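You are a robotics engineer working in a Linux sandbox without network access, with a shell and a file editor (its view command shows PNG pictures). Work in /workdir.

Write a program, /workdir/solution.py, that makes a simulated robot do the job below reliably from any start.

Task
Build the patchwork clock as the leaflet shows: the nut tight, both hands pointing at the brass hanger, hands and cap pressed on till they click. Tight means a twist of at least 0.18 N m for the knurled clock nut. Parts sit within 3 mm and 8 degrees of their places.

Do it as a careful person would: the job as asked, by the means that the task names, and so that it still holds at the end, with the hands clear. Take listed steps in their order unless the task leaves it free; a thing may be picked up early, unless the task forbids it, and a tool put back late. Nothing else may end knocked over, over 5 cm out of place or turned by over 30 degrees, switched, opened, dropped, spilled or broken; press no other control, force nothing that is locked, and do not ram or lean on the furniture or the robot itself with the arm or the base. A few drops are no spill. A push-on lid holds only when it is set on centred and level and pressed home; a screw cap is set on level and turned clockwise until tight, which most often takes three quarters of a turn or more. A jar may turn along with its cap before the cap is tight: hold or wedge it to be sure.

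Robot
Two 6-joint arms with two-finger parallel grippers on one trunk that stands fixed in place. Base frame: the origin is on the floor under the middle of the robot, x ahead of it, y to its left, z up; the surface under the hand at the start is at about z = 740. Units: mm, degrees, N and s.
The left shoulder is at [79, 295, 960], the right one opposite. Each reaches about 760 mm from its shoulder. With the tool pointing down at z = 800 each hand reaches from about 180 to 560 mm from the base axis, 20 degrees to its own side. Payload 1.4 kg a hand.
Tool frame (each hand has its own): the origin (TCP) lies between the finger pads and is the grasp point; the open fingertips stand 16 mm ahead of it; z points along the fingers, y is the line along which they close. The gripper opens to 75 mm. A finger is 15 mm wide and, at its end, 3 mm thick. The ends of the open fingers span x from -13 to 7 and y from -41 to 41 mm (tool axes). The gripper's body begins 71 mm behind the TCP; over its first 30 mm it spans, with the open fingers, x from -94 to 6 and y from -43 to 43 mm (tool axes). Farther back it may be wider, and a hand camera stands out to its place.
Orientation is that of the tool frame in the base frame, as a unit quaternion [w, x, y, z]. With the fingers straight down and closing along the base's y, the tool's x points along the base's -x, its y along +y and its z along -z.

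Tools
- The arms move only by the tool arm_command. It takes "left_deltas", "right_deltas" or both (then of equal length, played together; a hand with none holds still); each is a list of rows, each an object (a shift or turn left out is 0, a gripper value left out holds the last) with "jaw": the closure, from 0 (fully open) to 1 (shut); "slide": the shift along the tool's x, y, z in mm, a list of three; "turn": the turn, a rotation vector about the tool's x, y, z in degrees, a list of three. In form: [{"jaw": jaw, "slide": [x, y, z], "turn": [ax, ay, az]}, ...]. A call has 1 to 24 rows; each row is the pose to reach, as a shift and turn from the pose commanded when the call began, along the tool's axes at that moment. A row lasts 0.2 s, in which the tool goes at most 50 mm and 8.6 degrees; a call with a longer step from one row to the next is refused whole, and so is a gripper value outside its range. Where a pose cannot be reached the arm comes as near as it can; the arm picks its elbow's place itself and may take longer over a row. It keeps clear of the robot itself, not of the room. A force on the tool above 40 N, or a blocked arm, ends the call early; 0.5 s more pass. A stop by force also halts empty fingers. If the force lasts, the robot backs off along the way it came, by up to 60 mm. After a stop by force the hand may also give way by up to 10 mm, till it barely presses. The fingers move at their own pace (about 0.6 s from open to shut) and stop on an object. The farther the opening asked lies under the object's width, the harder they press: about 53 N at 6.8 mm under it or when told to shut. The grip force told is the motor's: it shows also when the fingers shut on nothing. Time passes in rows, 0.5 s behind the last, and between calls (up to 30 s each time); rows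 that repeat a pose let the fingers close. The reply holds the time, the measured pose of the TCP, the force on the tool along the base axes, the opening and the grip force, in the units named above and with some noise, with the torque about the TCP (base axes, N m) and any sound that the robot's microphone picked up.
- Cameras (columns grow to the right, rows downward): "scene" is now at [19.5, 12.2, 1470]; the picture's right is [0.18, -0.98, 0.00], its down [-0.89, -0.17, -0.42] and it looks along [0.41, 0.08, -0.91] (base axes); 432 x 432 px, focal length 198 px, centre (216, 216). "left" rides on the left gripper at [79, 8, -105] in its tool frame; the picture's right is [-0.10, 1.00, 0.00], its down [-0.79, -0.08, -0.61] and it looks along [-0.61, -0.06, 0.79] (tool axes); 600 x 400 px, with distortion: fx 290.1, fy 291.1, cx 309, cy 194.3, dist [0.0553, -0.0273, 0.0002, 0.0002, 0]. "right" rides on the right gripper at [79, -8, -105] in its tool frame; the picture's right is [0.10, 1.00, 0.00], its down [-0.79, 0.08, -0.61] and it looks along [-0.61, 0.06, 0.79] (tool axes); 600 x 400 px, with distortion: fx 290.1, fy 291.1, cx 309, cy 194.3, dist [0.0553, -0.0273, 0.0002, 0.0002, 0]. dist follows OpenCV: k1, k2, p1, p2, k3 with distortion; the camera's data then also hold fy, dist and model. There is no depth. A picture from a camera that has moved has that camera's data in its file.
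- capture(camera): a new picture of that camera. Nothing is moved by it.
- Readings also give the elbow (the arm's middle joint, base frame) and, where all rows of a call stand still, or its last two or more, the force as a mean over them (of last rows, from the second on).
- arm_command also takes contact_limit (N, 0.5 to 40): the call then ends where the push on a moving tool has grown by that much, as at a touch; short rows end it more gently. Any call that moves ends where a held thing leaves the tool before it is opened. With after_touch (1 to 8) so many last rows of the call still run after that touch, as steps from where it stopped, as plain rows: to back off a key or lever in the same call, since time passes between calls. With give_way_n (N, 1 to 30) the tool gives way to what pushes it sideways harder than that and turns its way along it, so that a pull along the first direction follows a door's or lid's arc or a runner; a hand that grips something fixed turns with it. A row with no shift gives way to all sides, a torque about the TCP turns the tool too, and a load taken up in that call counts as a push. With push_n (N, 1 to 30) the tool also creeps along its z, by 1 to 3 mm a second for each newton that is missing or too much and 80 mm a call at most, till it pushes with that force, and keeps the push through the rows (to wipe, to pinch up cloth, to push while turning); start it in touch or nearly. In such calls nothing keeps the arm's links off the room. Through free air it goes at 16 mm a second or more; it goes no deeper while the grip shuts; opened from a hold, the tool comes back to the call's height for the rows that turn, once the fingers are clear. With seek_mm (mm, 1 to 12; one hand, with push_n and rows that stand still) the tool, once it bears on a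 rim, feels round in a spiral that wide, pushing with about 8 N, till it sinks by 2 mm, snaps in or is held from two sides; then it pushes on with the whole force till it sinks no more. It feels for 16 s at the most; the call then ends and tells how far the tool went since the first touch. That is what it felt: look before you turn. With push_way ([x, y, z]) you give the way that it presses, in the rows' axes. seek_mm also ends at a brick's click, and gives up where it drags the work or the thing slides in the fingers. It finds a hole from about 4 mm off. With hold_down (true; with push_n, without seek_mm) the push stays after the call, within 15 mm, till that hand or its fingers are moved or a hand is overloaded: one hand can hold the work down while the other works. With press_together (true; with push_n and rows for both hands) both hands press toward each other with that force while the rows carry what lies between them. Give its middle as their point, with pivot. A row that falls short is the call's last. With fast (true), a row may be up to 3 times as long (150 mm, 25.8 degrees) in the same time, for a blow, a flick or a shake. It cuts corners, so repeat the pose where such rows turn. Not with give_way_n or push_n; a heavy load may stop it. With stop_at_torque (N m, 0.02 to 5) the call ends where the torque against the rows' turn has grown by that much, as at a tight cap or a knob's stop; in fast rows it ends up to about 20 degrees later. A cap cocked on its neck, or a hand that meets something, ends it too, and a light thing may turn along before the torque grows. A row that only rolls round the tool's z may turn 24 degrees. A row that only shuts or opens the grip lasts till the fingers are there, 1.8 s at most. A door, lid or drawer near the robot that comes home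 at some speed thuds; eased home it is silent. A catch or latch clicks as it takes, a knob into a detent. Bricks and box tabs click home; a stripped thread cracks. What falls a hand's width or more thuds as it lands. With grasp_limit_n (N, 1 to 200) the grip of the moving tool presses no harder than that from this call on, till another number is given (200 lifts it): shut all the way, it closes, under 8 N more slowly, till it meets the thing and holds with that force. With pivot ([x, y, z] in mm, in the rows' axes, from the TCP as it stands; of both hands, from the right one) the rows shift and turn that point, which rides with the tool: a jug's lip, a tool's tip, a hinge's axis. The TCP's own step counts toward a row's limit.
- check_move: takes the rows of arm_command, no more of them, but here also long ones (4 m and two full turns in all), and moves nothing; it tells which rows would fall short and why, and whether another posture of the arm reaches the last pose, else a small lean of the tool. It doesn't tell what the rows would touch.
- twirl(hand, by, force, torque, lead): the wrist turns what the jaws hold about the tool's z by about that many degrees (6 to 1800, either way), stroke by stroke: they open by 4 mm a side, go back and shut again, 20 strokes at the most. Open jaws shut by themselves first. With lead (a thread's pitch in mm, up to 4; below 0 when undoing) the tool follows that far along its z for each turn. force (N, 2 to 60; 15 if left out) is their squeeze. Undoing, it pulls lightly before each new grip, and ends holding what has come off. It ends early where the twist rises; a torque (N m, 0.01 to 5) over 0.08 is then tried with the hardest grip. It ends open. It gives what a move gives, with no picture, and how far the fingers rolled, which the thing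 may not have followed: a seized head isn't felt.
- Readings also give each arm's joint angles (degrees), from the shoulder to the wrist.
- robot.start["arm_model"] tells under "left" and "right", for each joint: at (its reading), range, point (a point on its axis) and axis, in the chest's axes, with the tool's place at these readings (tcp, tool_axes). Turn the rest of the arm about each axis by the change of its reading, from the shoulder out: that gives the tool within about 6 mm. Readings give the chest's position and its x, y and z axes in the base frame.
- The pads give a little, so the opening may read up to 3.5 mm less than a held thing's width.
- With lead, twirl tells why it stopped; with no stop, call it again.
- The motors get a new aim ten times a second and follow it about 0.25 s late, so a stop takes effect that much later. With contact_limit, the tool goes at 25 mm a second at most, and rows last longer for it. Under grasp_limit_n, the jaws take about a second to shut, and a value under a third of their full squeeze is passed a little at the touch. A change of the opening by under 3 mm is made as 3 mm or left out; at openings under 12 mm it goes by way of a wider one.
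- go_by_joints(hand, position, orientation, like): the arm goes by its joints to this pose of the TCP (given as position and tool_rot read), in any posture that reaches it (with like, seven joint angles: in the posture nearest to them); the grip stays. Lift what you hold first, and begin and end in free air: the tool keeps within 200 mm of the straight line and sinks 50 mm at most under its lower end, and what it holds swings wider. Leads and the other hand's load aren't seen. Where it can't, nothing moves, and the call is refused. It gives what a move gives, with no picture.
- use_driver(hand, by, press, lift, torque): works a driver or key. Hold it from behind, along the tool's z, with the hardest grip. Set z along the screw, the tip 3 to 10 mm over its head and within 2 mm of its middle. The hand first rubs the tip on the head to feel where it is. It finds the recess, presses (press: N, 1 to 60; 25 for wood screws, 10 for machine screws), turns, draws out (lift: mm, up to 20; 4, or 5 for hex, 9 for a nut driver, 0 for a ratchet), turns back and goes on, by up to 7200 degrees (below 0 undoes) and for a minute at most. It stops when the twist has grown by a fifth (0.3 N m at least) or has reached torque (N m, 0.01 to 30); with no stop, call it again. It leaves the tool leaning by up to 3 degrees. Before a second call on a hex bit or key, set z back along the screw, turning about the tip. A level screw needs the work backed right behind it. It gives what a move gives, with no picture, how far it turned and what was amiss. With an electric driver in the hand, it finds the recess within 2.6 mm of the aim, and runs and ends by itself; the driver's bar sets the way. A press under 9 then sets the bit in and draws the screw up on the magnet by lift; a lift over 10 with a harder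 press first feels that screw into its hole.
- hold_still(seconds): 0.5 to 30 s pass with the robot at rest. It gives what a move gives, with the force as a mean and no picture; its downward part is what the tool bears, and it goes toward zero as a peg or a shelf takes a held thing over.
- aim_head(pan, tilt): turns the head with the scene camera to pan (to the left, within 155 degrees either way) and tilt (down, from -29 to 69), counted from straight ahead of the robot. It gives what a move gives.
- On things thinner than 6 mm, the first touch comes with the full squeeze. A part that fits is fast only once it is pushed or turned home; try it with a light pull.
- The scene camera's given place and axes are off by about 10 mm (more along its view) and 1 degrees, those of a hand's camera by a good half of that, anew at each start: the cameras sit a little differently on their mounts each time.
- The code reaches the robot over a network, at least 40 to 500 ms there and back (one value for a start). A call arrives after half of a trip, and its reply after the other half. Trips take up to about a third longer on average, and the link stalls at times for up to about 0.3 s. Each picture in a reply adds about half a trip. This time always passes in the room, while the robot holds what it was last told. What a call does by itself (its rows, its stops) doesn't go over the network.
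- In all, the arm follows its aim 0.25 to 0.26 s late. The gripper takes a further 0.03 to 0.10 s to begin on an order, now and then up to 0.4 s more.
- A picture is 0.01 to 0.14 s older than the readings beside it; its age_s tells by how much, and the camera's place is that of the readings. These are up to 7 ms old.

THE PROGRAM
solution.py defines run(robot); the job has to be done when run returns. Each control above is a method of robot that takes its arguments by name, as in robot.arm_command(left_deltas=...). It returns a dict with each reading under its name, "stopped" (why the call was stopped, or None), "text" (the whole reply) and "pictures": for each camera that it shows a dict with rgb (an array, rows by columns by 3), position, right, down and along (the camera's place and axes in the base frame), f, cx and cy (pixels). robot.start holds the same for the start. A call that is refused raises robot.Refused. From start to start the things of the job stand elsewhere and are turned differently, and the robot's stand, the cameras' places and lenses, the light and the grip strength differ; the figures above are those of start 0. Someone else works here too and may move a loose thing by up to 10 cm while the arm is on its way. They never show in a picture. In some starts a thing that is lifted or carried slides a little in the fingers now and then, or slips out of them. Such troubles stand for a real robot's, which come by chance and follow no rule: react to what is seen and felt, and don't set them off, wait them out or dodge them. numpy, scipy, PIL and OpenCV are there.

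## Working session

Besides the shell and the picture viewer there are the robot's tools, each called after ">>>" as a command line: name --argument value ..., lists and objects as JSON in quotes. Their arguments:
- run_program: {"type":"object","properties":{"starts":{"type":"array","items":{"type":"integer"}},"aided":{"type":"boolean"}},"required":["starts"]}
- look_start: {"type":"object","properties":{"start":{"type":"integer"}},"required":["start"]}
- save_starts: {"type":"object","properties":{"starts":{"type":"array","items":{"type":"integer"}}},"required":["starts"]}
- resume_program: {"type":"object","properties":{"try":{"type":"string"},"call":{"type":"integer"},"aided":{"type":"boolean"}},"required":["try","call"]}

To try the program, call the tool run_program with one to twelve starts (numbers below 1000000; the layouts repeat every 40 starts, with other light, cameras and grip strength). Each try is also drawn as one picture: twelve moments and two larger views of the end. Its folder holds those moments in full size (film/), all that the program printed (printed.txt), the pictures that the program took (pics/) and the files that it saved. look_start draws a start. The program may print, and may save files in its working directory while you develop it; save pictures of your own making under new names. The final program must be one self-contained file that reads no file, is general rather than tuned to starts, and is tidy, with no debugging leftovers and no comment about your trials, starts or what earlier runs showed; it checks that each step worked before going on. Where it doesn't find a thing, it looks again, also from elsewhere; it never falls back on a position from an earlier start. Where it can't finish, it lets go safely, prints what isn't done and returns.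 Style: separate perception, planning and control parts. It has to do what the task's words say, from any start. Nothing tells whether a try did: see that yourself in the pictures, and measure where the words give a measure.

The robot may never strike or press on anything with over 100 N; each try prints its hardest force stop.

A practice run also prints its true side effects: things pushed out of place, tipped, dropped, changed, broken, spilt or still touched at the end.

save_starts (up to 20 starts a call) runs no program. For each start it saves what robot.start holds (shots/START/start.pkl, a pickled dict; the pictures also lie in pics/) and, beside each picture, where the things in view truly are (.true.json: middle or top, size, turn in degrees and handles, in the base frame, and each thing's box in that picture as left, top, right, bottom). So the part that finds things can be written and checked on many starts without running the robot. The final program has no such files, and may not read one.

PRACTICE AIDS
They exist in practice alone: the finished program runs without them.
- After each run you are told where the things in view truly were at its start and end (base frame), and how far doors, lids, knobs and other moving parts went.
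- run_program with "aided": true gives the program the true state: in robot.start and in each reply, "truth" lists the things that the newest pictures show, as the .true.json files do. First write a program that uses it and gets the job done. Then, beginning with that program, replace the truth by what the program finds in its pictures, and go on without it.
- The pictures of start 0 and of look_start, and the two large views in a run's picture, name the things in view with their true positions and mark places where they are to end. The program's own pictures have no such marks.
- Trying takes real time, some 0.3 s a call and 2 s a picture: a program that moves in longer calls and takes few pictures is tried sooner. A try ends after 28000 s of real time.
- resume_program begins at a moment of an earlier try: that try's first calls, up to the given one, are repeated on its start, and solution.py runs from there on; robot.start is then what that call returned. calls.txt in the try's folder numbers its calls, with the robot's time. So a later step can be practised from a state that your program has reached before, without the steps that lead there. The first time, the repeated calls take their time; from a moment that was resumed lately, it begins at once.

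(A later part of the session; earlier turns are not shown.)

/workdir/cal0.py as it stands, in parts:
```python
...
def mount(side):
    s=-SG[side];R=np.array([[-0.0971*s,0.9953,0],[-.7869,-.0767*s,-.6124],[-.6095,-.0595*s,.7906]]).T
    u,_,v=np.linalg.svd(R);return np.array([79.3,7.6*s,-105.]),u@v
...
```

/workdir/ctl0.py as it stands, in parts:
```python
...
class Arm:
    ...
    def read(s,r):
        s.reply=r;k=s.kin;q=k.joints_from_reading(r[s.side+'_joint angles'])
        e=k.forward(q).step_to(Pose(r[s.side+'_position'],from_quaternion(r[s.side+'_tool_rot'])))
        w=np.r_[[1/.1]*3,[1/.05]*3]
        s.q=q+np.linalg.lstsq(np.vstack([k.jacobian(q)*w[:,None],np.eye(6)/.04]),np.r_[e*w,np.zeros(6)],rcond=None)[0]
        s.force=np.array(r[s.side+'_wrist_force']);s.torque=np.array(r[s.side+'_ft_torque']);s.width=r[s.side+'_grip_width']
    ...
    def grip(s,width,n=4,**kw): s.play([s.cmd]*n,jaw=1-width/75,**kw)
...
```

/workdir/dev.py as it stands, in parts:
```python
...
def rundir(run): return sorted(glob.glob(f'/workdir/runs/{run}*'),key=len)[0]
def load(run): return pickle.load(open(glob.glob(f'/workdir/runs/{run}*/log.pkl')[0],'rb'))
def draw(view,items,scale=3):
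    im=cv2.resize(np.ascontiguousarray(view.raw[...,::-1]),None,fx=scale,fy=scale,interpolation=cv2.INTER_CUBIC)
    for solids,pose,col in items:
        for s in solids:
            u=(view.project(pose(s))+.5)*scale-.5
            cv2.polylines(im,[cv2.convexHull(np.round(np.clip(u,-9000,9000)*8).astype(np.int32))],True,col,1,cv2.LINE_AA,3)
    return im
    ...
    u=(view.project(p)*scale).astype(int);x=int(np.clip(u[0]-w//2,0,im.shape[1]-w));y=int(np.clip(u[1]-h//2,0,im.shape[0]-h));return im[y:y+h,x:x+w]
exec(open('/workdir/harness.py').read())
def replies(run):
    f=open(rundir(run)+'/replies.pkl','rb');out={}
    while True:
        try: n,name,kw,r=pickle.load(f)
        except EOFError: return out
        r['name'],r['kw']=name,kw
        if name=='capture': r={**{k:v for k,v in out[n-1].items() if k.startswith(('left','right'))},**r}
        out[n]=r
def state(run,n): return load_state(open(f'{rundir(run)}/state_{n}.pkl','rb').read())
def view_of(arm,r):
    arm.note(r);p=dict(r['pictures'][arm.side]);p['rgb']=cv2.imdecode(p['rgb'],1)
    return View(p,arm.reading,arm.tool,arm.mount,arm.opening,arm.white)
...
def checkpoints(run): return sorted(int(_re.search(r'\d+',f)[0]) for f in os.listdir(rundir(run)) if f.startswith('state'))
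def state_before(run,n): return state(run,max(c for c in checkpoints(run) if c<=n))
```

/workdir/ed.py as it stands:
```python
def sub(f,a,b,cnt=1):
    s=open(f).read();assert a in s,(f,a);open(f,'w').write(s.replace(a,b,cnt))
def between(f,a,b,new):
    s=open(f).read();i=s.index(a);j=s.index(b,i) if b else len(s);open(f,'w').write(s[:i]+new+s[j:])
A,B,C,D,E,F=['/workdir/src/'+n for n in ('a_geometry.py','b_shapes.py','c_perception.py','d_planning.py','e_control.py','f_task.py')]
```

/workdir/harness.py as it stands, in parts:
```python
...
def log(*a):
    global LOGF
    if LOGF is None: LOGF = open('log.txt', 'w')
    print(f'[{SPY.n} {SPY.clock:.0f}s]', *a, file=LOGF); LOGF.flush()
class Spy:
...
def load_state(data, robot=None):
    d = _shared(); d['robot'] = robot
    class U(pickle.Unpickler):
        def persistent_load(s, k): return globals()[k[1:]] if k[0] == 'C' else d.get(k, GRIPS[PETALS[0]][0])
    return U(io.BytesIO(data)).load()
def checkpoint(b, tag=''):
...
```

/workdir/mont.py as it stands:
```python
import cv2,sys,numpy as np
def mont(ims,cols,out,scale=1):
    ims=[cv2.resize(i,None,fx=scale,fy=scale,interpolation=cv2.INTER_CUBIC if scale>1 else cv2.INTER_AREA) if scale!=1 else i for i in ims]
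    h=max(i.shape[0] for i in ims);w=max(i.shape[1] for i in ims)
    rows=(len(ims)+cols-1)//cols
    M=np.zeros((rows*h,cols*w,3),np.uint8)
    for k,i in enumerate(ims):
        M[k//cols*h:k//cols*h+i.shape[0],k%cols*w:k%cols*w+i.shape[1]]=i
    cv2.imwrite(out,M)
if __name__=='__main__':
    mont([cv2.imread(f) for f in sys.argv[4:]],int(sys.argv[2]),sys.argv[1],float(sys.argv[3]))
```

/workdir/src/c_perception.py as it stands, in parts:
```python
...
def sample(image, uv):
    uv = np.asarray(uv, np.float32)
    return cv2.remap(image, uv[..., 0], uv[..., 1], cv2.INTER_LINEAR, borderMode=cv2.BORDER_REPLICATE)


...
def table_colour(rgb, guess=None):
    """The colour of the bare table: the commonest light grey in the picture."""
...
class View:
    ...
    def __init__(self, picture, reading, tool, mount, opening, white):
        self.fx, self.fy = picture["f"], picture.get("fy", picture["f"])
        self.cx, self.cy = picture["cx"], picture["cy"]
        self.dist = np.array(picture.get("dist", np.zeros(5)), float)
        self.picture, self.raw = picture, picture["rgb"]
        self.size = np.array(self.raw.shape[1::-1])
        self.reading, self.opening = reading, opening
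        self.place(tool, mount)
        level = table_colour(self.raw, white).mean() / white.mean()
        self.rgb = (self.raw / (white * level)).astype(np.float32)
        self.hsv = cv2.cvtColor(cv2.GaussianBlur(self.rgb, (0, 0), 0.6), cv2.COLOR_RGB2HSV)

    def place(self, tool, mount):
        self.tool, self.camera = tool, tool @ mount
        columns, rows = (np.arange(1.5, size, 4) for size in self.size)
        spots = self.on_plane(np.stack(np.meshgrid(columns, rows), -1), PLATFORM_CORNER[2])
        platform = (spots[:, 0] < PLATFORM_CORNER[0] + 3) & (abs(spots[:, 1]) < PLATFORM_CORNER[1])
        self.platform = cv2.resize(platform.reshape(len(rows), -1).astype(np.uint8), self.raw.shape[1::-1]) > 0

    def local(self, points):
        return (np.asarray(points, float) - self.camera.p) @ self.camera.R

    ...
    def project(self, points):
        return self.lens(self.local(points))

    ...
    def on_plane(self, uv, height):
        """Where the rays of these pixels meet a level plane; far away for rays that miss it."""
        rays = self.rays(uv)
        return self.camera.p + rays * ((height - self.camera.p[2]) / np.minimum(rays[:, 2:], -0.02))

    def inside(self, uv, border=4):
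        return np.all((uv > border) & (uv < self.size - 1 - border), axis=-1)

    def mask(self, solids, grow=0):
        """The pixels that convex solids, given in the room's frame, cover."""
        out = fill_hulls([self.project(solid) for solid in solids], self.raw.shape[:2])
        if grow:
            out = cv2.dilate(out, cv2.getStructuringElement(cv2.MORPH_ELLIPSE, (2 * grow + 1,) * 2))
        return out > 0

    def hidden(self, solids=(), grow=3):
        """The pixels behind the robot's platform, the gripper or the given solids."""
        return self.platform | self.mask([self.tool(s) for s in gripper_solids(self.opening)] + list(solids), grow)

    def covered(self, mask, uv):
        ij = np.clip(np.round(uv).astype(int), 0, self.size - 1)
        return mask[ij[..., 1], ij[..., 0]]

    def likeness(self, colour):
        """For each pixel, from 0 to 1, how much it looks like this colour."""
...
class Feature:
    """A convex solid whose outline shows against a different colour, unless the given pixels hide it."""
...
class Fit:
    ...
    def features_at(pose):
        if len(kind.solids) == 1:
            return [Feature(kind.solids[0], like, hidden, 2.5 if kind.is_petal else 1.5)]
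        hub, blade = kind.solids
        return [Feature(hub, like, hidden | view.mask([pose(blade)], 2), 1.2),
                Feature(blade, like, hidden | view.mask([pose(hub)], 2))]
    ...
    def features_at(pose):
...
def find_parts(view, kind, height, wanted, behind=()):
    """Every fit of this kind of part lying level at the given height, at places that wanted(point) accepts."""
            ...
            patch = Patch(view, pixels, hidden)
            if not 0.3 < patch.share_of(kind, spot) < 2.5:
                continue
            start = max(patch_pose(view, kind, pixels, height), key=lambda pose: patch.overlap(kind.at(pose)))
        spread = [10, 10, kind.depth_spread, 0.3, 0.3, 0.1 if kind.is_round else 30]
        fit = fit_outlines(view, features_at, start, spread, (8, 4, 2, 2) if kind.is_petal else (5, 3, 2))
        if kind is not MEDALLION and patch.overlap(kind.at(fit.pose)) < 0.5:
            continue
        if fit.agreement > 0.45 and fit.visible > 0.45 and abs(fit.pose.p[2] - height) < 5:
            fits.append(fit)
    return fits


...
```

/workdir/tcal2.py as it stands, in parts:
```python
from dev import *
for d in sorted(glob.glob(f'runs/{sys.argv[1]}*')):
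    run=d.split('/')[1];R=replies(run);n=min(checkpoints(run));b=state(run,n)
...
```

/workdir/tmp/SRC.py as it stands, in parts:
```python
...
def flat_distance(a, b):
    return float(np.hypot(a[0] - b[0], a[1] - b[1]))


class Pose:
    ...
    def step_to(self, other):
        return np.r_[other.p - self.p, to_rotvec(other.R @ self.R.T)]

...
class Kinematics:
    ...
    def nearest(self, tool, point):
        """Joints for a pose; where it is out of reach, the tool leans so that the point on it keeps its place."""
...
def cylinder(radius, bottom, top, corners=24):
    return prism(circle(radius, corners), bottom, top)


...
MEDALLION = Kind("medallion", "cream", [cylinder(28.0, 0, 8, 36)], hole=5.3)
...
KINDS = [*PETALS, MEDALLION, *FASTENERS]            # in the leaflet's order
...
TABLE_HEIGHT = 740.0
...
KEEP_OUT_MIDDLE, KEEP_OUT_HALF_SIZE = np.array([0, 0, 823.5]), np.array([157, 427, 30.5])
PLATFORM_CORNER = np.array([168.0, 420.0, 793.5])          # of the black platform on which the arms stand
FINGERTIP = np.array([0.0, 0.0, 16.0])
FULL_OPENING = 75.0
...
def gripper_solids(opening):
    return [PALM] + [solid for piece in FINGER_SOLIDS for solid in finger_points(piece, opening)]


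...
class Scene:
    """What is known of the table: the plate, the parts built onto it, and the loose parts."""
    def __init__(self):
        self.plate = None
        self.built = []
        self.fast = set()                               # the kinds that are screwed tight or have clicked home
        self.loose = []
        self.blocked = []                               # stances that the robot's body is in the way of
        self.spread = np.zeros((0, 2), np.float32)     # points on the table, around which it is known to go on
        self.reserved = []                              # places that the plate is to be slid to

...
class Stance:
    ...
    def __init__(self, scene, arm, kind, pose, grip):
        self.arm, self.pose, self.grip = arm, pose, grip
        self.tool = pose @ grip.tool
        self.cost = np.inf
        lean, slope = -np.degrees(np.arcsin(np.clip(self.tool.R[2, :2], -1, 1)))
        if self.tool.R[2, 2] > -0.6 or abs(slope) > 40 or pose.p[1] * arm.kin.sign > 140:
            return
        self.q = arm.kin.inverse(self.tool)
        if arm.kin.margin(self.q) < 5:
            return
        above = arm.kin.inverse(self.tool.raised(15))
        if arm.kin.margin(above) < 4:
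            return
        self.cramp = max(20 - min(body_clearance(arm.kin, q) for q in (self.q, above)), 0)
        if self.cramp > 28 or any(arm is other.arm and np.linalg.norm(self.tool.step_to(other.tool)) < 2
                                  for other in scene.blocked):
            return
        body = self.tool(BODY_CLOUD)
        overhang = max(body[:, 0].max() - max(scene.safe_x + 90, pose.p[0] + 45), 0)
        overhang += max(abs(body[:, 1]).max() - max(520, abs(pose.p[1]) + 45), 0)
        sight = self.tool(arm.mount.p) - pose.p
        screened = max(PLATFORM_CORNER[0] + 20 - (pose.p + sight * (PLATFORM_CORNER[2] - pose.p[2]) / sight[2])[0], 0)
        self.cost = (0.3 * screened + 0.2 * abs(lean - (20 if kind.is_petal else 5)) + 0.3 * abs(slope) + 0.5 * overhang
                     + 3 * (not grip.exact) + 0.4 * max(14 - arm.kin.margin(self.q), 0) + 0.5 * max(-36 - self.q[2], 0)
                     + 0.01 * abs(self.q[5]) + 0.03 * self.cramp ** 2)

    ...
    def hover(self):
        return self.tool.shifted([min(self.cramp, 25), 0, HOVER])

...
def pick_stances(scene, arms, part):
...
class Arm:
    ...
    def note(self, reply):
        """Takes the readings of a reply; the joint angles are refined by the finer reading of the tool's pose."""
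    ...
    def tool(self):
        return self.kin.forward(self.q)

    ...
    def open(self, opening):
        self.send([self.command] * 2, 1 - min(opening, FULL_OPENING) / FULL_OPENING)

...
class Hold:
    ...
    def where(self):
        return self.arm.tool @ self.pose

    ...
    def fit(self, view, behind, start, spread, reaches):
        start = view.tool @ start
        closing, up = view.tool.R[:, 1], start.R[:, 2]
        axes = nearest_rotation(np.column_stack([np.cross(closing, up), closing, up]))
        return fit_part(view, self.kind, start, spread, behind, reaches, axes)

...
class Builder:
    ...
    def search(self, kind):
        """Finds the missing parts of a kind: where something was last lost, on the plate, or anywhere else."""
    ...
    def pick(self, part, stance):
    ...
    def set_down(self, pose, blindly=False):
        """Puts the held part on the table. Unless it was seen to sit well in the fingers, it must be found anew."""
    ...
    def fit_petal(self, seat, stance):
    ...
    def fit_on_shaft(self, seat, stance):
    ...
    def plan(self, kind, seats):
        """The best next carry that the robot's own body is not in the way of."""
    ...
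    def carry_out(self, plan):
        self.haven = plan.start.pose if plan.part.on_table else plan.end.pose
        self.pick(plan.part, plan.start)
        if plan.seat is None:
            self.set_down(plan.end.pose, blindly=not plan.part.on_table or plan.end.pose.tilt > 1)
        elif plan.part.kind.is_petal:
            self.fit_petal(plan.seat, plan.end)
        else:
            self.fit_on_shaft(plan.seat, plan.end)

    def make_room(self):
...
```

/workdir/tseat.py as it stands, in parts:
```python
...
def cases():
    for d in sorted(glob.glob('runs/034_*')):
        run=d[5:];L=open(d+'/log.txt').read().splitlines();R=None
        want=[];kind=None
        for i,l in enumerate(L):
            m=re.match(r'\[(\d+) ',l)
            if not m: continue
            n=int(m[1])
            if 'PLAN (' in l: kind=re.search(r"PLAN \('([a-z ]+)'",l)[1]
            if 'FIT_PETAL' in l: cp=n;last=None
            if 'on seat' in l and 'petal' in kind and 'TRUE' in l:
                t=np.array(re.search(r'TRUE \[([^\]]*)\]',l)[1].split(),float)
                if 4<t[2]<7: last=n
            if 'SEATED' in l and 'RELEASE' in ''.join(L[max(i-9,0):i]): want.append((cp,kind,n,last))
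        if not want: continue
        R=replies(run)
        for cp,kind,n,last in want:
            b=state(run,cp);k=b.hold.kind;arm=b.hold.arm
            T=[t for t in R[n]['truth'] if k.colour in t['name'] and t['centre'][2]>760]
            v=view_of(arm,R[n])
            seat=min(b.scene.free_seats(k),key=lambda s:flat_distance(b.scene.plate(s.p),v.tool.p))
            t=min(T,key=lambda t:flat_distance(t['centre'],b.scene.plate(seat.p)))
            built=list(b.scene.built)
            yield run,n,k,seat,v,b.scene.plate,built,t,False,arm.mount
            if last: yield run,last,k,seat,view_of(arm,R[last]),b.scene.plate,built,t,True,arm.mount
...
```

View /workdir/tmp/a.png

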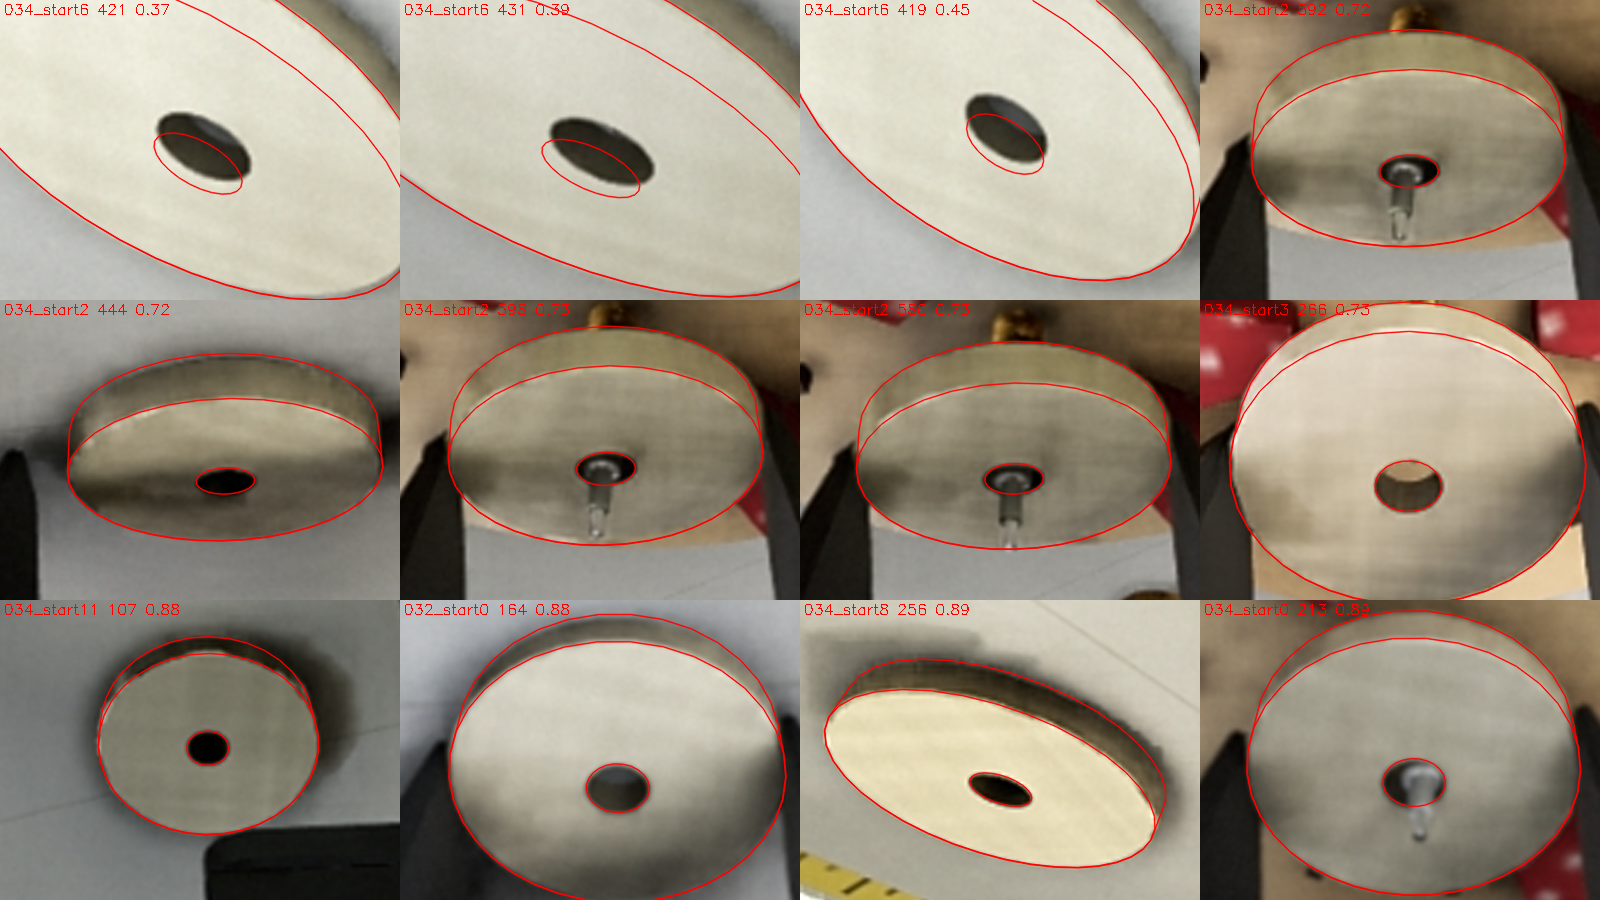

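```bash
cd /workdir; cat > tmp/e4.py <<'EOF'
from ed import *
between(C,'''    like = view.likeness(kind.colour)
    if kind is MEDALLION:''','''    def features_at(pose):
        if len(kind.solids) == 1:''','''    if kind is MEDALLION:
        foot, face = (cylinder(kind.radius, height, height, 36) for height in (0, kind.height))
        hole = Feature(cylinder(kind.hole, kind.height, kind.height, 16), view.likeness("dark"), hidden, 1.2)
        return lambda pose: [hole, Feature(face, None, hidden, 3.5),
                             Feature(foot, None, hidden | view.mask([pose(face)], 2), 3.5)]
    like = view.likeness(kind.colour)

''')
EOF
PYTHONPATH=. python tmp/e4.py; cat > tstock.py <<'EOF'
"""tstock.py run kindindex : sightings in the stock-taking pictures"""
from dev import *
kinds=[KINDS[int(i)] for i in sys.argv[2].split(',')]
for d in sorted(glob.glob(f'runs/{sys.argv[1]}*')):
    run=d.split('/')[1];R=replies(run);n=min(checkpoints(run));b=state(run,n);views=[]
    m=int(_re.search(r'\[(\d+) .*offsets',open(d+'/log.txt').read())[1]) if (_re:=__import__('re')) else 0
    for k in range(1,m+1):
        r=R[k]
        if r['name']=='capture': side=list(r['pictures'])[0];views.append((k,view_of(b.arms[side=='right'],r)))
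    for kind in kinds:
        known=[p.pose.p for p in b.scene.loose if p.kind is kind];good=[];bad=[]
        for k,v in views:
            for f in find_parts(v,kind,TABLE_HEIGHT,lambda p:np.linalg.norm(p-v.camera.p)<620 and p[0]<850 and abs(p[1])<720):
                (good if any(flat_distance(f.pose.p,p)<18 for p in known) else bad).append((k,round(f.agreement,2),round(f.visible,2),f.pose.p[:2].round()))
        print(run,kind.name,len(known),'good',len(good),[g[1] for g in good],'bad',bad[:4])
EOF
python tstock.py 034 6
```

```text
034_start0 medallion 1 good 7 [0.97, 0.93, 0.96, 0.99, 0.98, 0.98, 0.96] bad [(11, 0.48, 0.78, array([740., 180.])), (13, 0.47, 0.8, array([785., 351.])), (15, 0.5, 0.61, array([748., 189.])), (17, 0.45, 0.74, array([455., -65.]))]
034_start1 medallion 1 good 14 [0.95, 0.84, 0.81, 0.98, 1.0, 0.99, 0.98, 0.93, 0.98, 0.96, 0.93, 0.91, 0.98, 1.0] bad [(7, 0.48, 0.77, array([661., 170.])), (9, 0.56, 0.78, array([664., 170.])), (11, 0.47, 0.79, array([668., 167.])), (11, 0.46, 0.78, array([669., 171.]))]
034_start10 medallion 1 good 9 [0.86, 0.95, 0.93, 0.96, 0.98, 1.0, 0.97, 0.97, 0.93] bad [(9, 0.52, 0.78, array([640., 232.])), (9, 0.51, 0.6, array([655.,  71.])), (11, 0.47, 0.79, array([643., 234.])), (11, 0.47, 0.79, array([660.,  74.]))]
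034_start11 medallion 1 good 3 [1.0, 1.0, 0.91] bad [(8, 0.47, 0.7, array([466., 444.])), (10, 0.47, 0.65, array([653., 251.])), (12, 0.5, 0.59, array([547., 199.])), (12, 0.46, 0.77, array([644., 235.]))]
034_start17 medallion 1 good 4 [0.95, 0.98, 0.94, 0.95] bad [(7, 0.47, 0.78, array([596., 203.])), (7, 0.47, 0.8, array([739., 170.])), (9, 0.45, 0.79, array([734., 212.])), (9, 0.48, 0.81, array([798., 150.]))]
034_start2 medallion 1 good 4 [0.98, 0.97, 1.0, 1.0] bad [(5, 0.52, 0.66, array([655., 232.])), (11, 0.49, 0.78, array([673., 210.])), (11, 0.45, 0.79, array([677.,  96.])), (13, 0.48, 0.76, array([663., 193.]))]
034_start3 medallion 1 good 8 [0.94, 0.97, 0.87, 0.97, 0.98, 0.9, 0.96, 1.0] bad [(7, 0.51, 0.68, array([691., 172.])), (11, 0.45, 0.77, array([685., 335.])), (13, 0.48, 0.76, array([707., 145.])), (15, 0.47, 0.8, array([695., 291.]))]
034_start4 medallion 1 good 2 [0.95, 0.99] bad [(13, 0.51, 0.78, array([841.,  20.])), (15, 0.46, 0.77, array([803., -67.])), (17, 0.48, 0.79, array([638., 278.])), (19, 0.54, 0.67, array([657., 170.]))]
034_start5 medallion 1 good 10 [0.98, 0.98, 0.93, 0.98, 0.96, 0.97, 0.97, 1.0, 0.96, 0.94] bad [(5, 0.47, 0.61, array([262., 457.])), (7, 0.53, 0.73, array([742., 193.])), (7, 0.52, 0.53, array([752., 210.])), (7, 0.47, 0.56, array([760., 203.]))]
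034_start6 medallion 1 good 4 [1.0, 0.98, 0.95, 0.98] bad [(11, 0.47, 0.77, array([739., 287.])), (13, 0.46, 0.77, array([759.,  95.])), (31, 0.48, 0.79, array([730., -27.])), (33, 0.53, 0.61, array([ 662., -162.]))]
034_start8 medallion 1 good 10 [0.96, 1.0, 1.0, 0.97, 0.9, 0.99, 0.95, 1.0, 1.0, 0.93] bad [(8, 0.5, 0.77, array([494., 192.])), (10, 0.55, 0.77, array([495., 189.])), (10, 0.49, 0.77, array([684., 155.])), (12, 0.49, 0.52, array([498., 191.]))]
034_start9 medallion 1 good 4 [1.0, 0.96, 0.97, 0.99] bad [(9, 0.45, 0.79, array([673., 106.])), (9, 0.46, 0.8, array([696.,  84.])), (13, 0.47, 0.78, array([708., 109.])), (15, 0.45, 0.72, array([707.,  63.]))]
```

```bash
cd /workdir; python - <<'EOF'
from ed import *
sub(C,"        if fit.agreement > 0.45 and fit.visible > 0.45 and abs(fit.pose.p[2] - height) < 5:","        if fit.agreement > (0.7 if kind is MEDALLION else 0.45) and fit.visible > 0.45 and abs(fit.pose.p[2] - height) < 5:")
EOF
W=210 ./lg 034_start4 "PLAN|TROUBLE|travel miss" | head -24; echo; W=210 ./lg 034_start10 "PLAN|TROUBLE" | head -20
```

```text
[2 4s] travel miss right [-1.17 2.82 -0.83 0.27 -0.07 0.1 ]
[4 9s] travel miss left [-1.17 0.49 0.36 0.12 0.23 -0.27]
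[6 12s] travel miss left [ 0.24 -0.08 -1.85 0.13 0.45 -0.22]
[8 15s] travel miss left [-2.39 -0.98 -2.15 -0.19 0.37 -0.29]
[10 18s] travel miss left [-0.52 0.17 0.03 0.11 0.23 0.16]
[12 23s] travel miss left [-0.81 2.36 -3.03 0.2 0.36 -0.15]
[14 26s] travel miss left [-1.06 0.78 -3.79 -0.31 0.56 0.18]
[16 29s] travel miss left [-1.55 2.02 -2.68 0.24 0.34 0.25]
[18 32s] travel miss left [-1.48 -1.6 1.09 0.11 0.14 0.13]
[21 41s] travel miss left [-1.3 -1.4 0.32 0.01 0.11 0.02]
[22 44s] travel miss right [-2.55 -0.8 -0.81 0.25 0.34 -0.07]
[24 47s] travel miss right [-0.95 0.13 -1.05 -0.11 0.19 -0.01]
[26 51s] travel miss right [ 0.79 -0.44 0.81 0.02 0.19 0.05]
[28 54s] travel miss right [ 0.17 -1.94 0.12 -0.19 0.31 -0.4 ]
[30 58s] travel miss right [ 0.06 -1.66 -0.59 0.12 0.23 -0.03]
[32 61s] travel miss right [-0.93 -0.8 -2.72 -0.23 0.47 0.09]
[34 64s] travel miss right [ 0.19 1.02 0.08 -0.1 0.18 -0.05]
[36 68s] travel miss right [ 0.13 -0.03 -1.85 -0.03 0.14 -0.16]
[39 80s] travel miss right [-0.68 -0.94 0.07 -0.08 -0. 0.13]
[41 84s] travel miss right [ 0.49 0.27 -0.09 0.27 0.27 -0.04]
[43 89s] travel miss right [-1.52 -1.3 -1.47 -0.25 0.25 0.13]
[45 93s] travel miss right [ 2.88 -0.62 0.8 -0.15 -0.42 -0.15]
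[48 101s] travel miss right [-1.5 -0.05 -1.24 -0.42 0.26 -0.18]
[50 106s] travel miss right [ 0.12 -0.59 0.84 0.25 -0.05 0.1 ]

[73 174s] PLAN (red petal, right, lean, 15, exact, True, cramp 21, from, [ 227.83, -405.63, 740. ], to, [447.39, 23.82, 763.5 ], seat, q, [-33., 8., 64., 14., 14., -72.], [ 39., 59., -30., 51., 11., -49.] 0.1s
[74 174s] PLAN (red petal, left, lean, 35, exact, False, cramp 0, from, [638.45, 391.77, 740. ], to, [410., 260., 740.], RELAY, q, [ 5., 60., -21., 19., 16., -24.], [ 6., 38., 20., 40., -34., 104.] 0.5s
[99 259s] PLAN (red petal, left, lean, 20, exact, True, cramp 0, from, [408.53, 261.21, 740. ], to, [447.39, 23.82, 763.5 ], seat, q, [ -7., 27., 35., 8., 6., -17.], [-33., 49., -11., 41., -17., 56.] 0.1s
[129 313s] PLAN (red petal, right, lean, 0, exact, False, cramp 4, from, [ 227.83, -405.63, 740. ], to, [ 450., -220., 740.], RELAY, q, [-34., 21., 49., 20., 0., 2.], [ 20., 42., 10., 38., 0., -95.] 0.5s
[155 369s] PLAN (red petal, right, lean, 20, exact, True, cramp 0, from, [ 447.73, -219.62, 740. ], to, [340.66, 22.73, 763.5 ], seat, q, [12., 34., 23., 12., -1., 2.], [ 47., 38., 9., 28., 13., -41.] 0.0s
[182 414s] PLAN (yellow petal, left, lean, 20, exact, True, cramp 0, from, [366.82, 192.81, 740. ], to, [346.94, 53.35, 763.5 ], seat, q, [-16., 27., 35., 21., -19., 68.], [-38., 34., 16., 37., -20., 82.] 0.1s
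[216 472s] PLAN (yellow petal, left, lean, 25, exact, False, cramp 0, from, [569.83, 83.64, 740. ], to, [410., 220., 740.], RELAY, q, [-23., 58., -19., 27., 4., -8.], [ -5., 34., 25., 27., -25., 79.] 0.4s
[243 528s] PLAN (yellow petal, left, lean, 20, exact, True, cramp 0, from, [407.14, 219.89, 740. ], to, [439.26, -4.84, 763.5 ], seat, q, [-13., 28., 34., 7., 1., -3.], [-36., 56., -25., 57., -20., 83.] 0.0s
[273 581s] PLAN (green petal, right, lean, 20, exact, True, cramp 15, from, [ 244.63, -137.83, 740. ], to, [420.51, -22.63, 763.5 ], seat, q, [ 39., 12., 60., 2., 12., -34.], [38., 41., 4., 25., -2., 7.] 0.1s
[304 638s] TROUBLE in fit_petal the green petal does not seem to sit on its rib
[316 669s] PLAN (green petal, left, lean, -5, exact, False, cramp 0, from, [217.68, 31.09, 740. ], to, [270., -80., 740.], RELAY, q, [-51., 35., 26., 32., -4., -56.], [-64., 62., -28., 60., 2., 26.] 0.6s
[319 680s] TROUBLE in sight_part the green petal is no longer there
[325 695s] PLAN (green petal, right, lean, -5, exact, False, cramp 0, from, [215.39, 29.25, 740. ], to, [ 290., -120., 740.], RELAY, q, [58., 44., 8., 41., 4., 52.], [ 48., 31., 33., 29., -4., -62.] 0.6s
[330 716s] TROUBLE in sight_part the green petal is no longer there
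[339 743s] PLAN (green petal, right, lean, -5, exact, False, cramp 0, from, [214.83, 28.77, 740. ], to, [ 290., -120., 740.], RELAY, q, [58., 44., 9., 41., 4., 52.], [ 48., 31., 33., 29., -4., -62.] 0.7s
[344 764s] TROUBLE in sight_part the green petal is no longer there
[353 792s] PLAN (green petal, right, lean, -5, exact, False, cramp 0, from, [215.59, 29.4 , 740. ], to, [ 290., -120., 740.], RELAY, q, [58., 44., 8., 41., 4., 52.], [ 48., 31., 33., 29., -4., -62.] 0.6s
[358 813s] TROUBLE in sight_part the green petal is no longer there
[367 841s] PLAN (green petal, right, lean, -5, exact, False, cramp 0, from, [215.08, 28.93, 740. ], to, [ 290., -120., 740.], RELAY, q, [58., 44., 9., 41., 4., 52.], [ 48., 31., 33., 29., -4., -62.] 0.7s
[372 862s] TROUBLE in sight_part the green petal is no longer there
```

```bash
cd /workdir; W=210 ./lg 034_start4 "PLAN|TROUBLE" | head -14;  python - <<'EOF'
from dev import *
ims=[]
for run in ('034_start10','034_start4'):
    R=replies(run);L=open(rundir(run)+'/log.txt').read()
    ns=[int(m) for m in re.findall(r'\[(\d+) \d+s\] TROUBLE in sight_part',L)][:2]
    for n in ns:
        b=state_before(run,n);side=list(R[n]['pictures'])[0];v=view_of(b.arms[side=='right'],R[n])
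        im=draw(v,[(p.kind.solids,p.pose,(255,255,0)) for p in b.scene.loose if p.pose.p[0]<240],1)
        h=v.hidden();im[h]=im[h]//2+[60,0,60];cv2.putText(im,f'{run} {n}',(3,14),0,.5,(0,0,255));ims.append(im)
cv2.imwrite('tmp/a.png',np.vstack([np.hstack(ims[k:k+2]) for k in range(0,len(ims),2)]))
EOF
```

```text
[73 170s] PLAN (red petal, left, lean, 20, exact, True, cramp 0, from, [375.82, -37.48, 740. ], to, [333.87, 107.88, 763.5 ], seat, q, [-49., 52., -11., 44., 20., -77.], [-32., 24., 33., 22., -17., 57.] 0.1s
[107 263s] PLAN (red petal, left, lean, 0, exact, False, cramp 5, from, [217.95, 115.95, 740. ], to, [430., 360., 740.], RELAY, q, [-45., 24., 43., 23., 0., -23.], [ 9., 46., 3., 41., 0., -1.] 0.6s
[110 269s] TROUBLE in sight_part the red petal is no longer there
[116 283s] PLAN (red petal, left, lean, 0, exact, False, cramp 5, from, [217.92, 115.59, 740. ], to, [430., 360., 740.], RELAY, q, [-46., 24., 42., 23., 0., -23.], [ 9., 46., 3., 41., 0., -1.] 0.7s
[120 295s] TROUBLE in sight_part the red petal is no longer there
[126 309s] PLAN (red petal, left, lean, 0, exact, False, cramp 5, from, [217.83, 115.72, 740. ], to, [430., 360., 740.], RELAY, q, [-46., 24., 42., 23., 0., -23.], [ 9., 46., 3., 41., 0., -1.] 0.7s
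[130 320s] TROUBLE in sight_part the red petal is no longer there
[136 335s] PLAN (red petal, left, lean, 0, exact, False, cramp 5, from, [217.97, 115.72, 740. ], to, [430., 360., 740.], RELAY, q, [-46., 24., 42., 23., 0., -23.], [ 9., 46., 3., 41., 0., -1.] 0.6s
[140 346s] TROUBLE in sight_part the red petal is no longer there
[147 364s] PLAN (red petal, left, lean, 0, exact, False, cramp 5, from, [217.9 , 116.31, 740. ], to, [430., 360., 740.], RELAY, q, [-45., 24., 43., 23., 0., -23.], [ 9., 46., 3., 41., 0., -1.] 0.7s
[151 375s] TROUBLE in sight_part the red petal is no longer there
[158 394s] PLAN (red petal, left, lean, 0, exact, False, cramp 5, from, [218.19, 116.41, 740. ], to, [330., -60., 740.], RELAY, q, [-45., 24., 43., 23., 0., -23.], [-53., 62., -29., 57., 0., -3.] 0.6s
[162 405s] TROUBLE in sight_part the red petal is no longer there
[168 419s] PLAN (red petal, left, lean, 0, exact, False, cramp 5, from, [217.83, 116.01, 740. ], to, [430., 360., 740.], RELAY, q, [-46., 24., 43., 23., 0., -23.], [ 9., 46., 3., 41., 0., -1.] 0.6s
```

View /workdir/tmp/a.png

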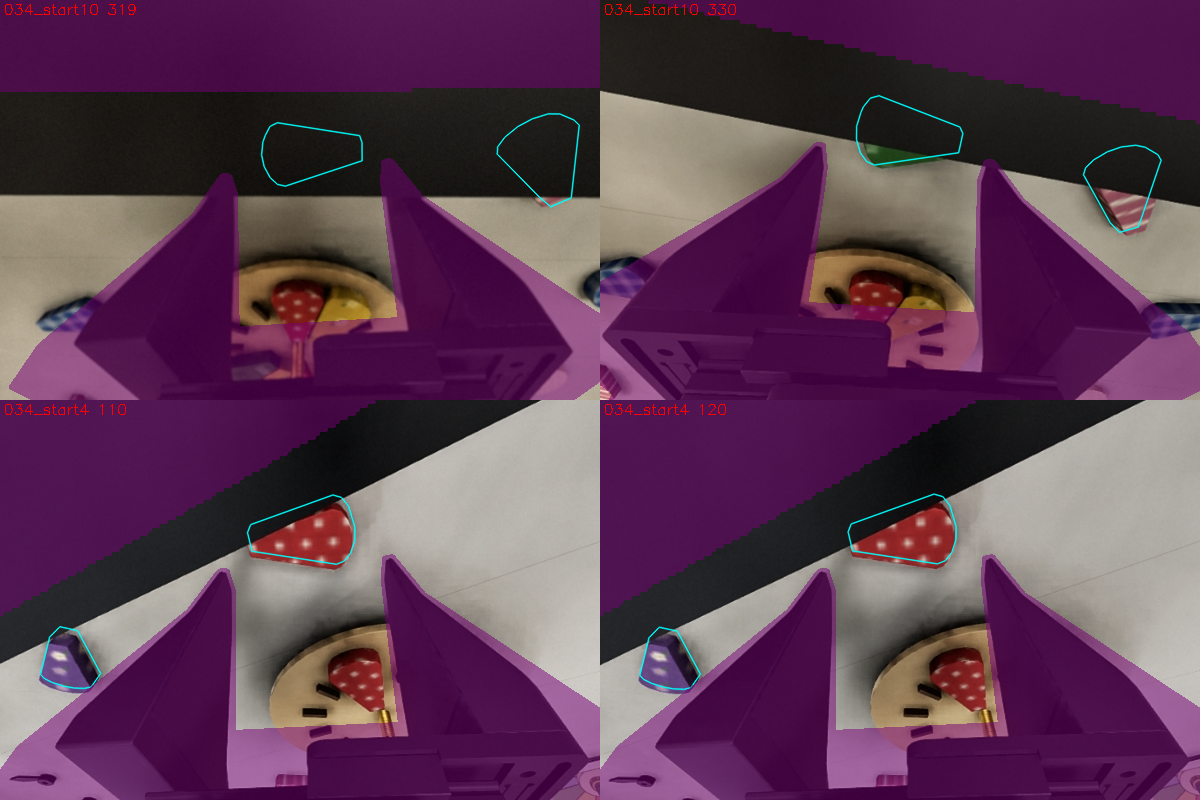

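```bash
cd /workdir; cat > tplat.py <<'EOF'
from dev import *
rows=[]
for d in sorted(glob.glob('runs/034*')):
    run=d.split('/')[1];R=replies(run);b=state(run,min(checkpoints(run)));seen=set()
    for n,r in R.items():
        if r['name']!='capture': continue
        side=list(r['pictures'])[0];arm=b.arms[side=='right'];arm.note(r);cam=(arm.tool@arm.mount).p
        key=tuple((cam/8).round())
        if cam[0]>200 or abs(cam[1])>200 or key in seen: continue
        seen.add(key);v=view_of(arm,r)
        angs=np.arange(-20,60,.1);dirs=np.c_[np.sin(np.radians(angs)),0*angs,-np.cos(np.radians(angs))]
        uv=v.project(cam+100*dirs);ok=v.inside(uv)&~v.covered(v.mask([v.tool(s) for s in gripper_solids(v.opening)],3),uv)
        val=sample(v.hsv[...,2],uv[None])[0]
        dark=ok&(val<.25);i=np.flatnonzero(dark[:-12]&ok[12:]&(val[12:]>.45))
        if len(i)==0: continue
        j=i[0]+np.argmax(np.diff(val[i[0]:i[0]+25]));rows.append((run,n,cam,angs[j]))
for run,n,cam,a in sorted(rows,key=lambda r:r[2][0]):
    t=np.tan(np.radians(a));print(run,n,cam.round(),round(a,1),'x@793.5 %.1f'%(cam[0]+t*(cam[2]-793.5)),'x@854 %.1f'%(cam[0]+t*(cam[2]-854)))
EOF
python tplat.py | awk 'NR<=22 || NR%5==0'
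```

```text
034_start9 408 [  80.  -36. 1059.] 38.2 x@793.5 289.1 x@854 241.5
034_start5 529 [  82.   61. 1059.] 36.1 x@793.5 276.1 x@854 232.0
034_start2 58 [  87.  121. 1107.] 39.1 x@793.5 341.5 x@854 292.3
034_start1 57 [  96.   34. 1172.] 12.9 x@793.5 182.5 x@854 168.6
034_start11 57 [  96.   77. 1172.] 14.8 x@793.5 196.2 x@854 180.2
034_start4 51 [ 104.   23. 1175.] 12.1 x@793.5 185.5 x@854 172.6
034_start5 51 [ 128.   -0. 1174.] 33.1 x@793.5 376.2 x@854 336.8
034_start10 60 [ 129.  198. 1152.] 9.5 x@793.5 189.1 x@854 179.0
034_start17 373 [ 130.  180. 1028.] 42.1 x@793.5 342.4 x@854 287.7
034_start17 307 [ 131.  182. 1028.] 42.1 x@793.5 343.2 x@854 288.6
034_start0 56 [ 132.   86. 1141.] 35.4 x@793.5 378.7 x@854 335.7
034_start10 319 [145.  32. 908.] 32.7 x@793.5 218.1 x@854 179.3
034_start9 319 [ 152.  -27. 1116.] 36.8 x@793.5 393.4 x@854 348.1
034_start4 242 [153. 151. 900.] 22.2 x@793.5 196.7 x@854 172.0
034_start3 162 [ 155.  -98. 1012.] 40.4 x@793.5 340.8 x@854 289.3
034_start4 110 [155. 153. 899.] 19.6 x@793.5 192.9 x@854 171.4
034_start4 172 [155. 157. 897.] 20.4 x@793.5 194.1 x@854 171.6
034_start10 330 [155.  16. 906.] 23.6 x@793.5 204.4 x@854 178.0
034_start11 384 [156.  61. 874.] 6.0 x@793.5 164.3 x@854 157.9
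034_start11 379 [157.  61. 889.] 23.3 x@793.5 198.2 x@854 172.1
034_start10 377 [ 160.  -53. 1006.] 5.4 x@793.5 179.6 x@854 173.9
034_start8 58 [ 161.   68. 1113.] 35.0 x@793.5 384.4 x@854 342.1
034_start17 19 [ 173.  160. 1076.] 41.5 x@793.5 422.7 x@854 369.2
034_start0 19 [ 181.  153. 1074.] 42.9 x@793.5 441.6 x@854 385.3
034_start17 37 [ 186. -155. 1069.] 27.3 x@793.5 328.1 x@854 296.9
034_start3 37 [ 190. -153. 1068.] 0.5 x@793.5 191.9 x@854 191.4
034_start8 20 [ 194.  179. 1087.] -6.3 x@793.5 161.8 x@854 168.5
```

```bash
cd /workdir; cat > tmp/e5.py <<'EOF'
from ed import *
sub(B,'''PLATFORM_CORNER = np.array([168.0, 420.0, 793.5])          # of the black platform on which the arms stand
''','''PLATFORM_FRONT, PLATFORM_END, PLATFORM_HEIGHTS = 167.0, 420.0, (793.5, 854.0)      # the black slab under the arms
''')
sub(C,'''        self.place(tool, mount)
        level = table_colour(self.raw, white).mean() / white.mean()
        self.rgb = (self.raw / (white * level)).astype(np.float32)
        self.hsv = cv2.cvtColor(cv2.GaussianBlur(self.rgb, (0, 0), 0.6), cv2.COLOR_RGB2HSV)
''','''        level = table_colour(self.raw, white).mean() / white.mean()
        self.rgb = (self.raw / (white * level)).astype(np.float32)
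        self.hsv = cv2.cvtColor(cv2.GaussianBlur(self.rgb, (0, 0), 0.6), cv2.COLOR_RGB2HSV)
        self.place(tool, mount)
''')
between(C,'''        columns, rows = (np.arange(1.5''','''    def local(self''','''        pixels = np.stack(np.meshgrid(*(np.arange(1.5, size, 4) for size in self.size)), -1)
        spots = [self.on_plane(pixels, min(height, self.camera.p[2])) for height in PLATFORM_HEIGHTS]
        beyond = np.min([np.maximum(s[:, 0] - PLATFORM_FRONT, abs(s[:, 1]) - PLATFORM_END) for s in spots], axis=0)
        beyond = cv2.resize(beyond.reshape(len(pixels), -1), self.raw.shape[1::-1])
        black = cv2.dilate((self.likeness("black") > 0.5).astype(np.uint8), np.ones((5, 5)))
        self.platform = beyond < np.where(black, 18, -10)

''')
sub(D,'''        sight = self.tool(arm.mount.p) - pose.p
        screened = max(PLATFORM_CORNER[0] + 20 - (pose.p + sight * (PLATFORM_CORNER[2] - pose.p[2]) / sight[2])[0], 0)
        self.cost = (0.3 * screened + ''','''        eye, nearest = self.hover(arm.mount.p), pose.p - [min(kind.radius, 30), 0, 0]
        screened = max(PLATFORM_FRONT + 15 - np.interp(PLATFORM_HEIGHTS, [nearest[2], eye[2]], [nearest[0], eye[0]]).min(), 0)
        setbacks = sum(arm is other.arm and np.linalg.norm(self.tool.step_to(other.tool)) < 14 for other in scene.setbacks)
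        self.cost = (0.6 * screened + 5 * setbacks + ''')
sub(D,'''        self.spread = np.zeros''','''        self.setbacks = []                              # stances in which something went wrong
        self.spread = np.zeros''')
sub(F,'''        self.pick(plan.part, plan.start)
        if plan.seat is None:
            self.set_down(plan.end.pose, blindly=not plan.part.on_table or plan.end.pose.tilt > 1)
        elif plan.part.kind.is_petal:
            self.fit_petal(plan.seat, plan.end)
        else:
            self.fit_on_shaft(plan.seat, plan.end)
''','''        self.scene.setbacks.append(plan.start)
        self.pick(plan.part, plan.start)
        self.scene.setbacks[-1] = plan.end
        if plan.seat is None:
            self.set_down(plan.end.pose, blindly=not plan.part.on_table or plan.end.pose.tilt > 1)
        elif plan.part.kind.is_petal:
            self.fit_petal(plan.seat, plan.end)
        else:
            self.fit_on_shaft(plan.seat, plan.end)
        self.scene.setbacks.pop()
''')
sub('harness.py',"    return U(io.BytesIO(data)).load()","    b = U(io.BytesIO(data)).load()\n    for k, v in vars(Scene()).items(): vars(b.scene).setdefault(k, v)\n    return b")
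EOF
PYTHONPATH=. python tmp/e5.py; grep -n PLATFORM_CORNER src/*.py; cat > tnear.py <<'EOF'
from dev import *
for d in sorted(glob.glob('runs/034*')):
    run=d.split('/')[1];b=state(run,min(checkpoints(run)));sc=b.scene
    for p in sc.loose:
        if p.pose.p[0]<262:
            st=pick_stances(sc,b.arms,p)
            def d_(s):
                eye=s.hover(s.arm.mount.p);n=p.pose.p-[min(p.kind.radius,30),0,0]
                return f'{s.arm.side[0]} lean {s.grip.lean} ex {int(s.grip.exact)} cost {s.cost:.0f} cramp {s.cramp:.0f} x854 {np.interp(854,[n[2],eye[2]],[n[0],eye[0]]):.0f}'
            print(run[4:],p.kind.name,p.pose.p[:2].round(),round(p.pose.yaw),len(st),[d_(s) for s in st[:2]])
EOF
python tnear.py
```

```text
start1 green petal [222.  59.] -77 43 ['r lean 0 ex 0 cost 10 cramp 9 x854 181', 'r lean -15 ex 0 cost 10 cramp 0 x854 193']
start10 green petal [218.  31.] -85 30 ['r lean -15 ex 0 cost 10 cramp 0 x854 188', 'r lean -20 ex 0 cost 11 cramp 0 x854 187']
start10 green petal [ 245. -138.] -16 49 ['l lean 35 ex 1 cost 7 cramp 11 x854 299', 'r lean 15 ex 1 cost 7 cramp 14 x854 232']
start10 pink petal [227. 171.] -145 16 ['l lean -15 ex 0 cost 10 cramp 0 x854 195', 'l lean 0 ex 0 cost 10 cramp 2 x854 177']
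start10 red petal [ 228. -406.] -51 24 ['r lean 0 ex 0 cost 8 cramp 4 x854 184', 'r lean -5 ex 0 cost 9 cramp 5 x854 191']
start11 blue petal [237. 196.] 174 40 ['l lean 20 ex 1 cost 7 cramp 14 x854 253', 'l lean 25 ex 1 cost 7 cramp 14 x854 257']
start11 blue petal [233.  65.] 119 30 ['l lean 0 ex 0 cost 9 cramp 7 x854 188', 'l lean 0 ex 0 cost 9 cramp 5 x854 189']
start11 red petal [213. 408.] -94 14 ['l lean -25 ex 0 cost 12 cramp 0 x854 190', 'l lean -25 ex 0 cost 12 cramp 0 x854 187']
start11 hour hand [ 231. -237.] 117 64 ['r lean 5 ex 1 cost 1 cramp 0 x854 212', 'r lean 0 ex 1 cost 2 cramp 1 x854 195']
start11 green petal [ 225. -387.] -121 29 ['r lean 0 ex 0 cost 9 cramp 6 x854 201', 'r lean -10 ex 0 cost 9 cramp 2 x854 182']
start2 green petal [244. -98.] -69 57 ['l lean 30 ex 1 cost 3 cramp 0 x854 366', 'l lean 35 ex 1 cost 4 cramp 0 x854 382']
start2 hour hand [ 186. -271.] 91 7 ['r lean -25 ex 0 cost 24 cramp 9 x854 166', 'r lean -25 ex 0 cost 24 cramp 0 x854 157']
start4 red petal [218. 116.] 68 34 ['l lean -15 ex 0 cost 11 cramp 0 x854 181', 'l lean -15 ex 0 cost 11 cramp 6 x854 197']
start4 purple petal [229. -96.] -47 42 ['l lean 0 ex 0 cost 8 cramp 5 x854 187', 'l lean 0 ex 0 cost 8 cramp 6 x854 212']
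start8 blue petal [250. -97.] -69 59 ['l lean 30 ex 1 cost 4 cramp 5 x854 381', 'l lean 35 ex 1 cost 4 cramp 0 x854 386']
start8 purple petal [261. 263.] 136 32 ['l lean 25 ex 0 cost 5 cramp 0 x854 205', 'l lean 25 ex 0 cost 5 cramp 0 x854 309']
start8 red petal [259.  -3.] 22 71 ['l lean 20 ex 1 cost 0 cramp 3 x854 229', 'r lean 20 ex 1 cost 1 cramp 1 x854 297']
start9 red petal [256.  42.] -115 52 ['r lean 30 ex 1 cost 5 cramp 8 x854 385', 'l lean 25 ex 0 cost 6 cramp 6 x854 283']
```

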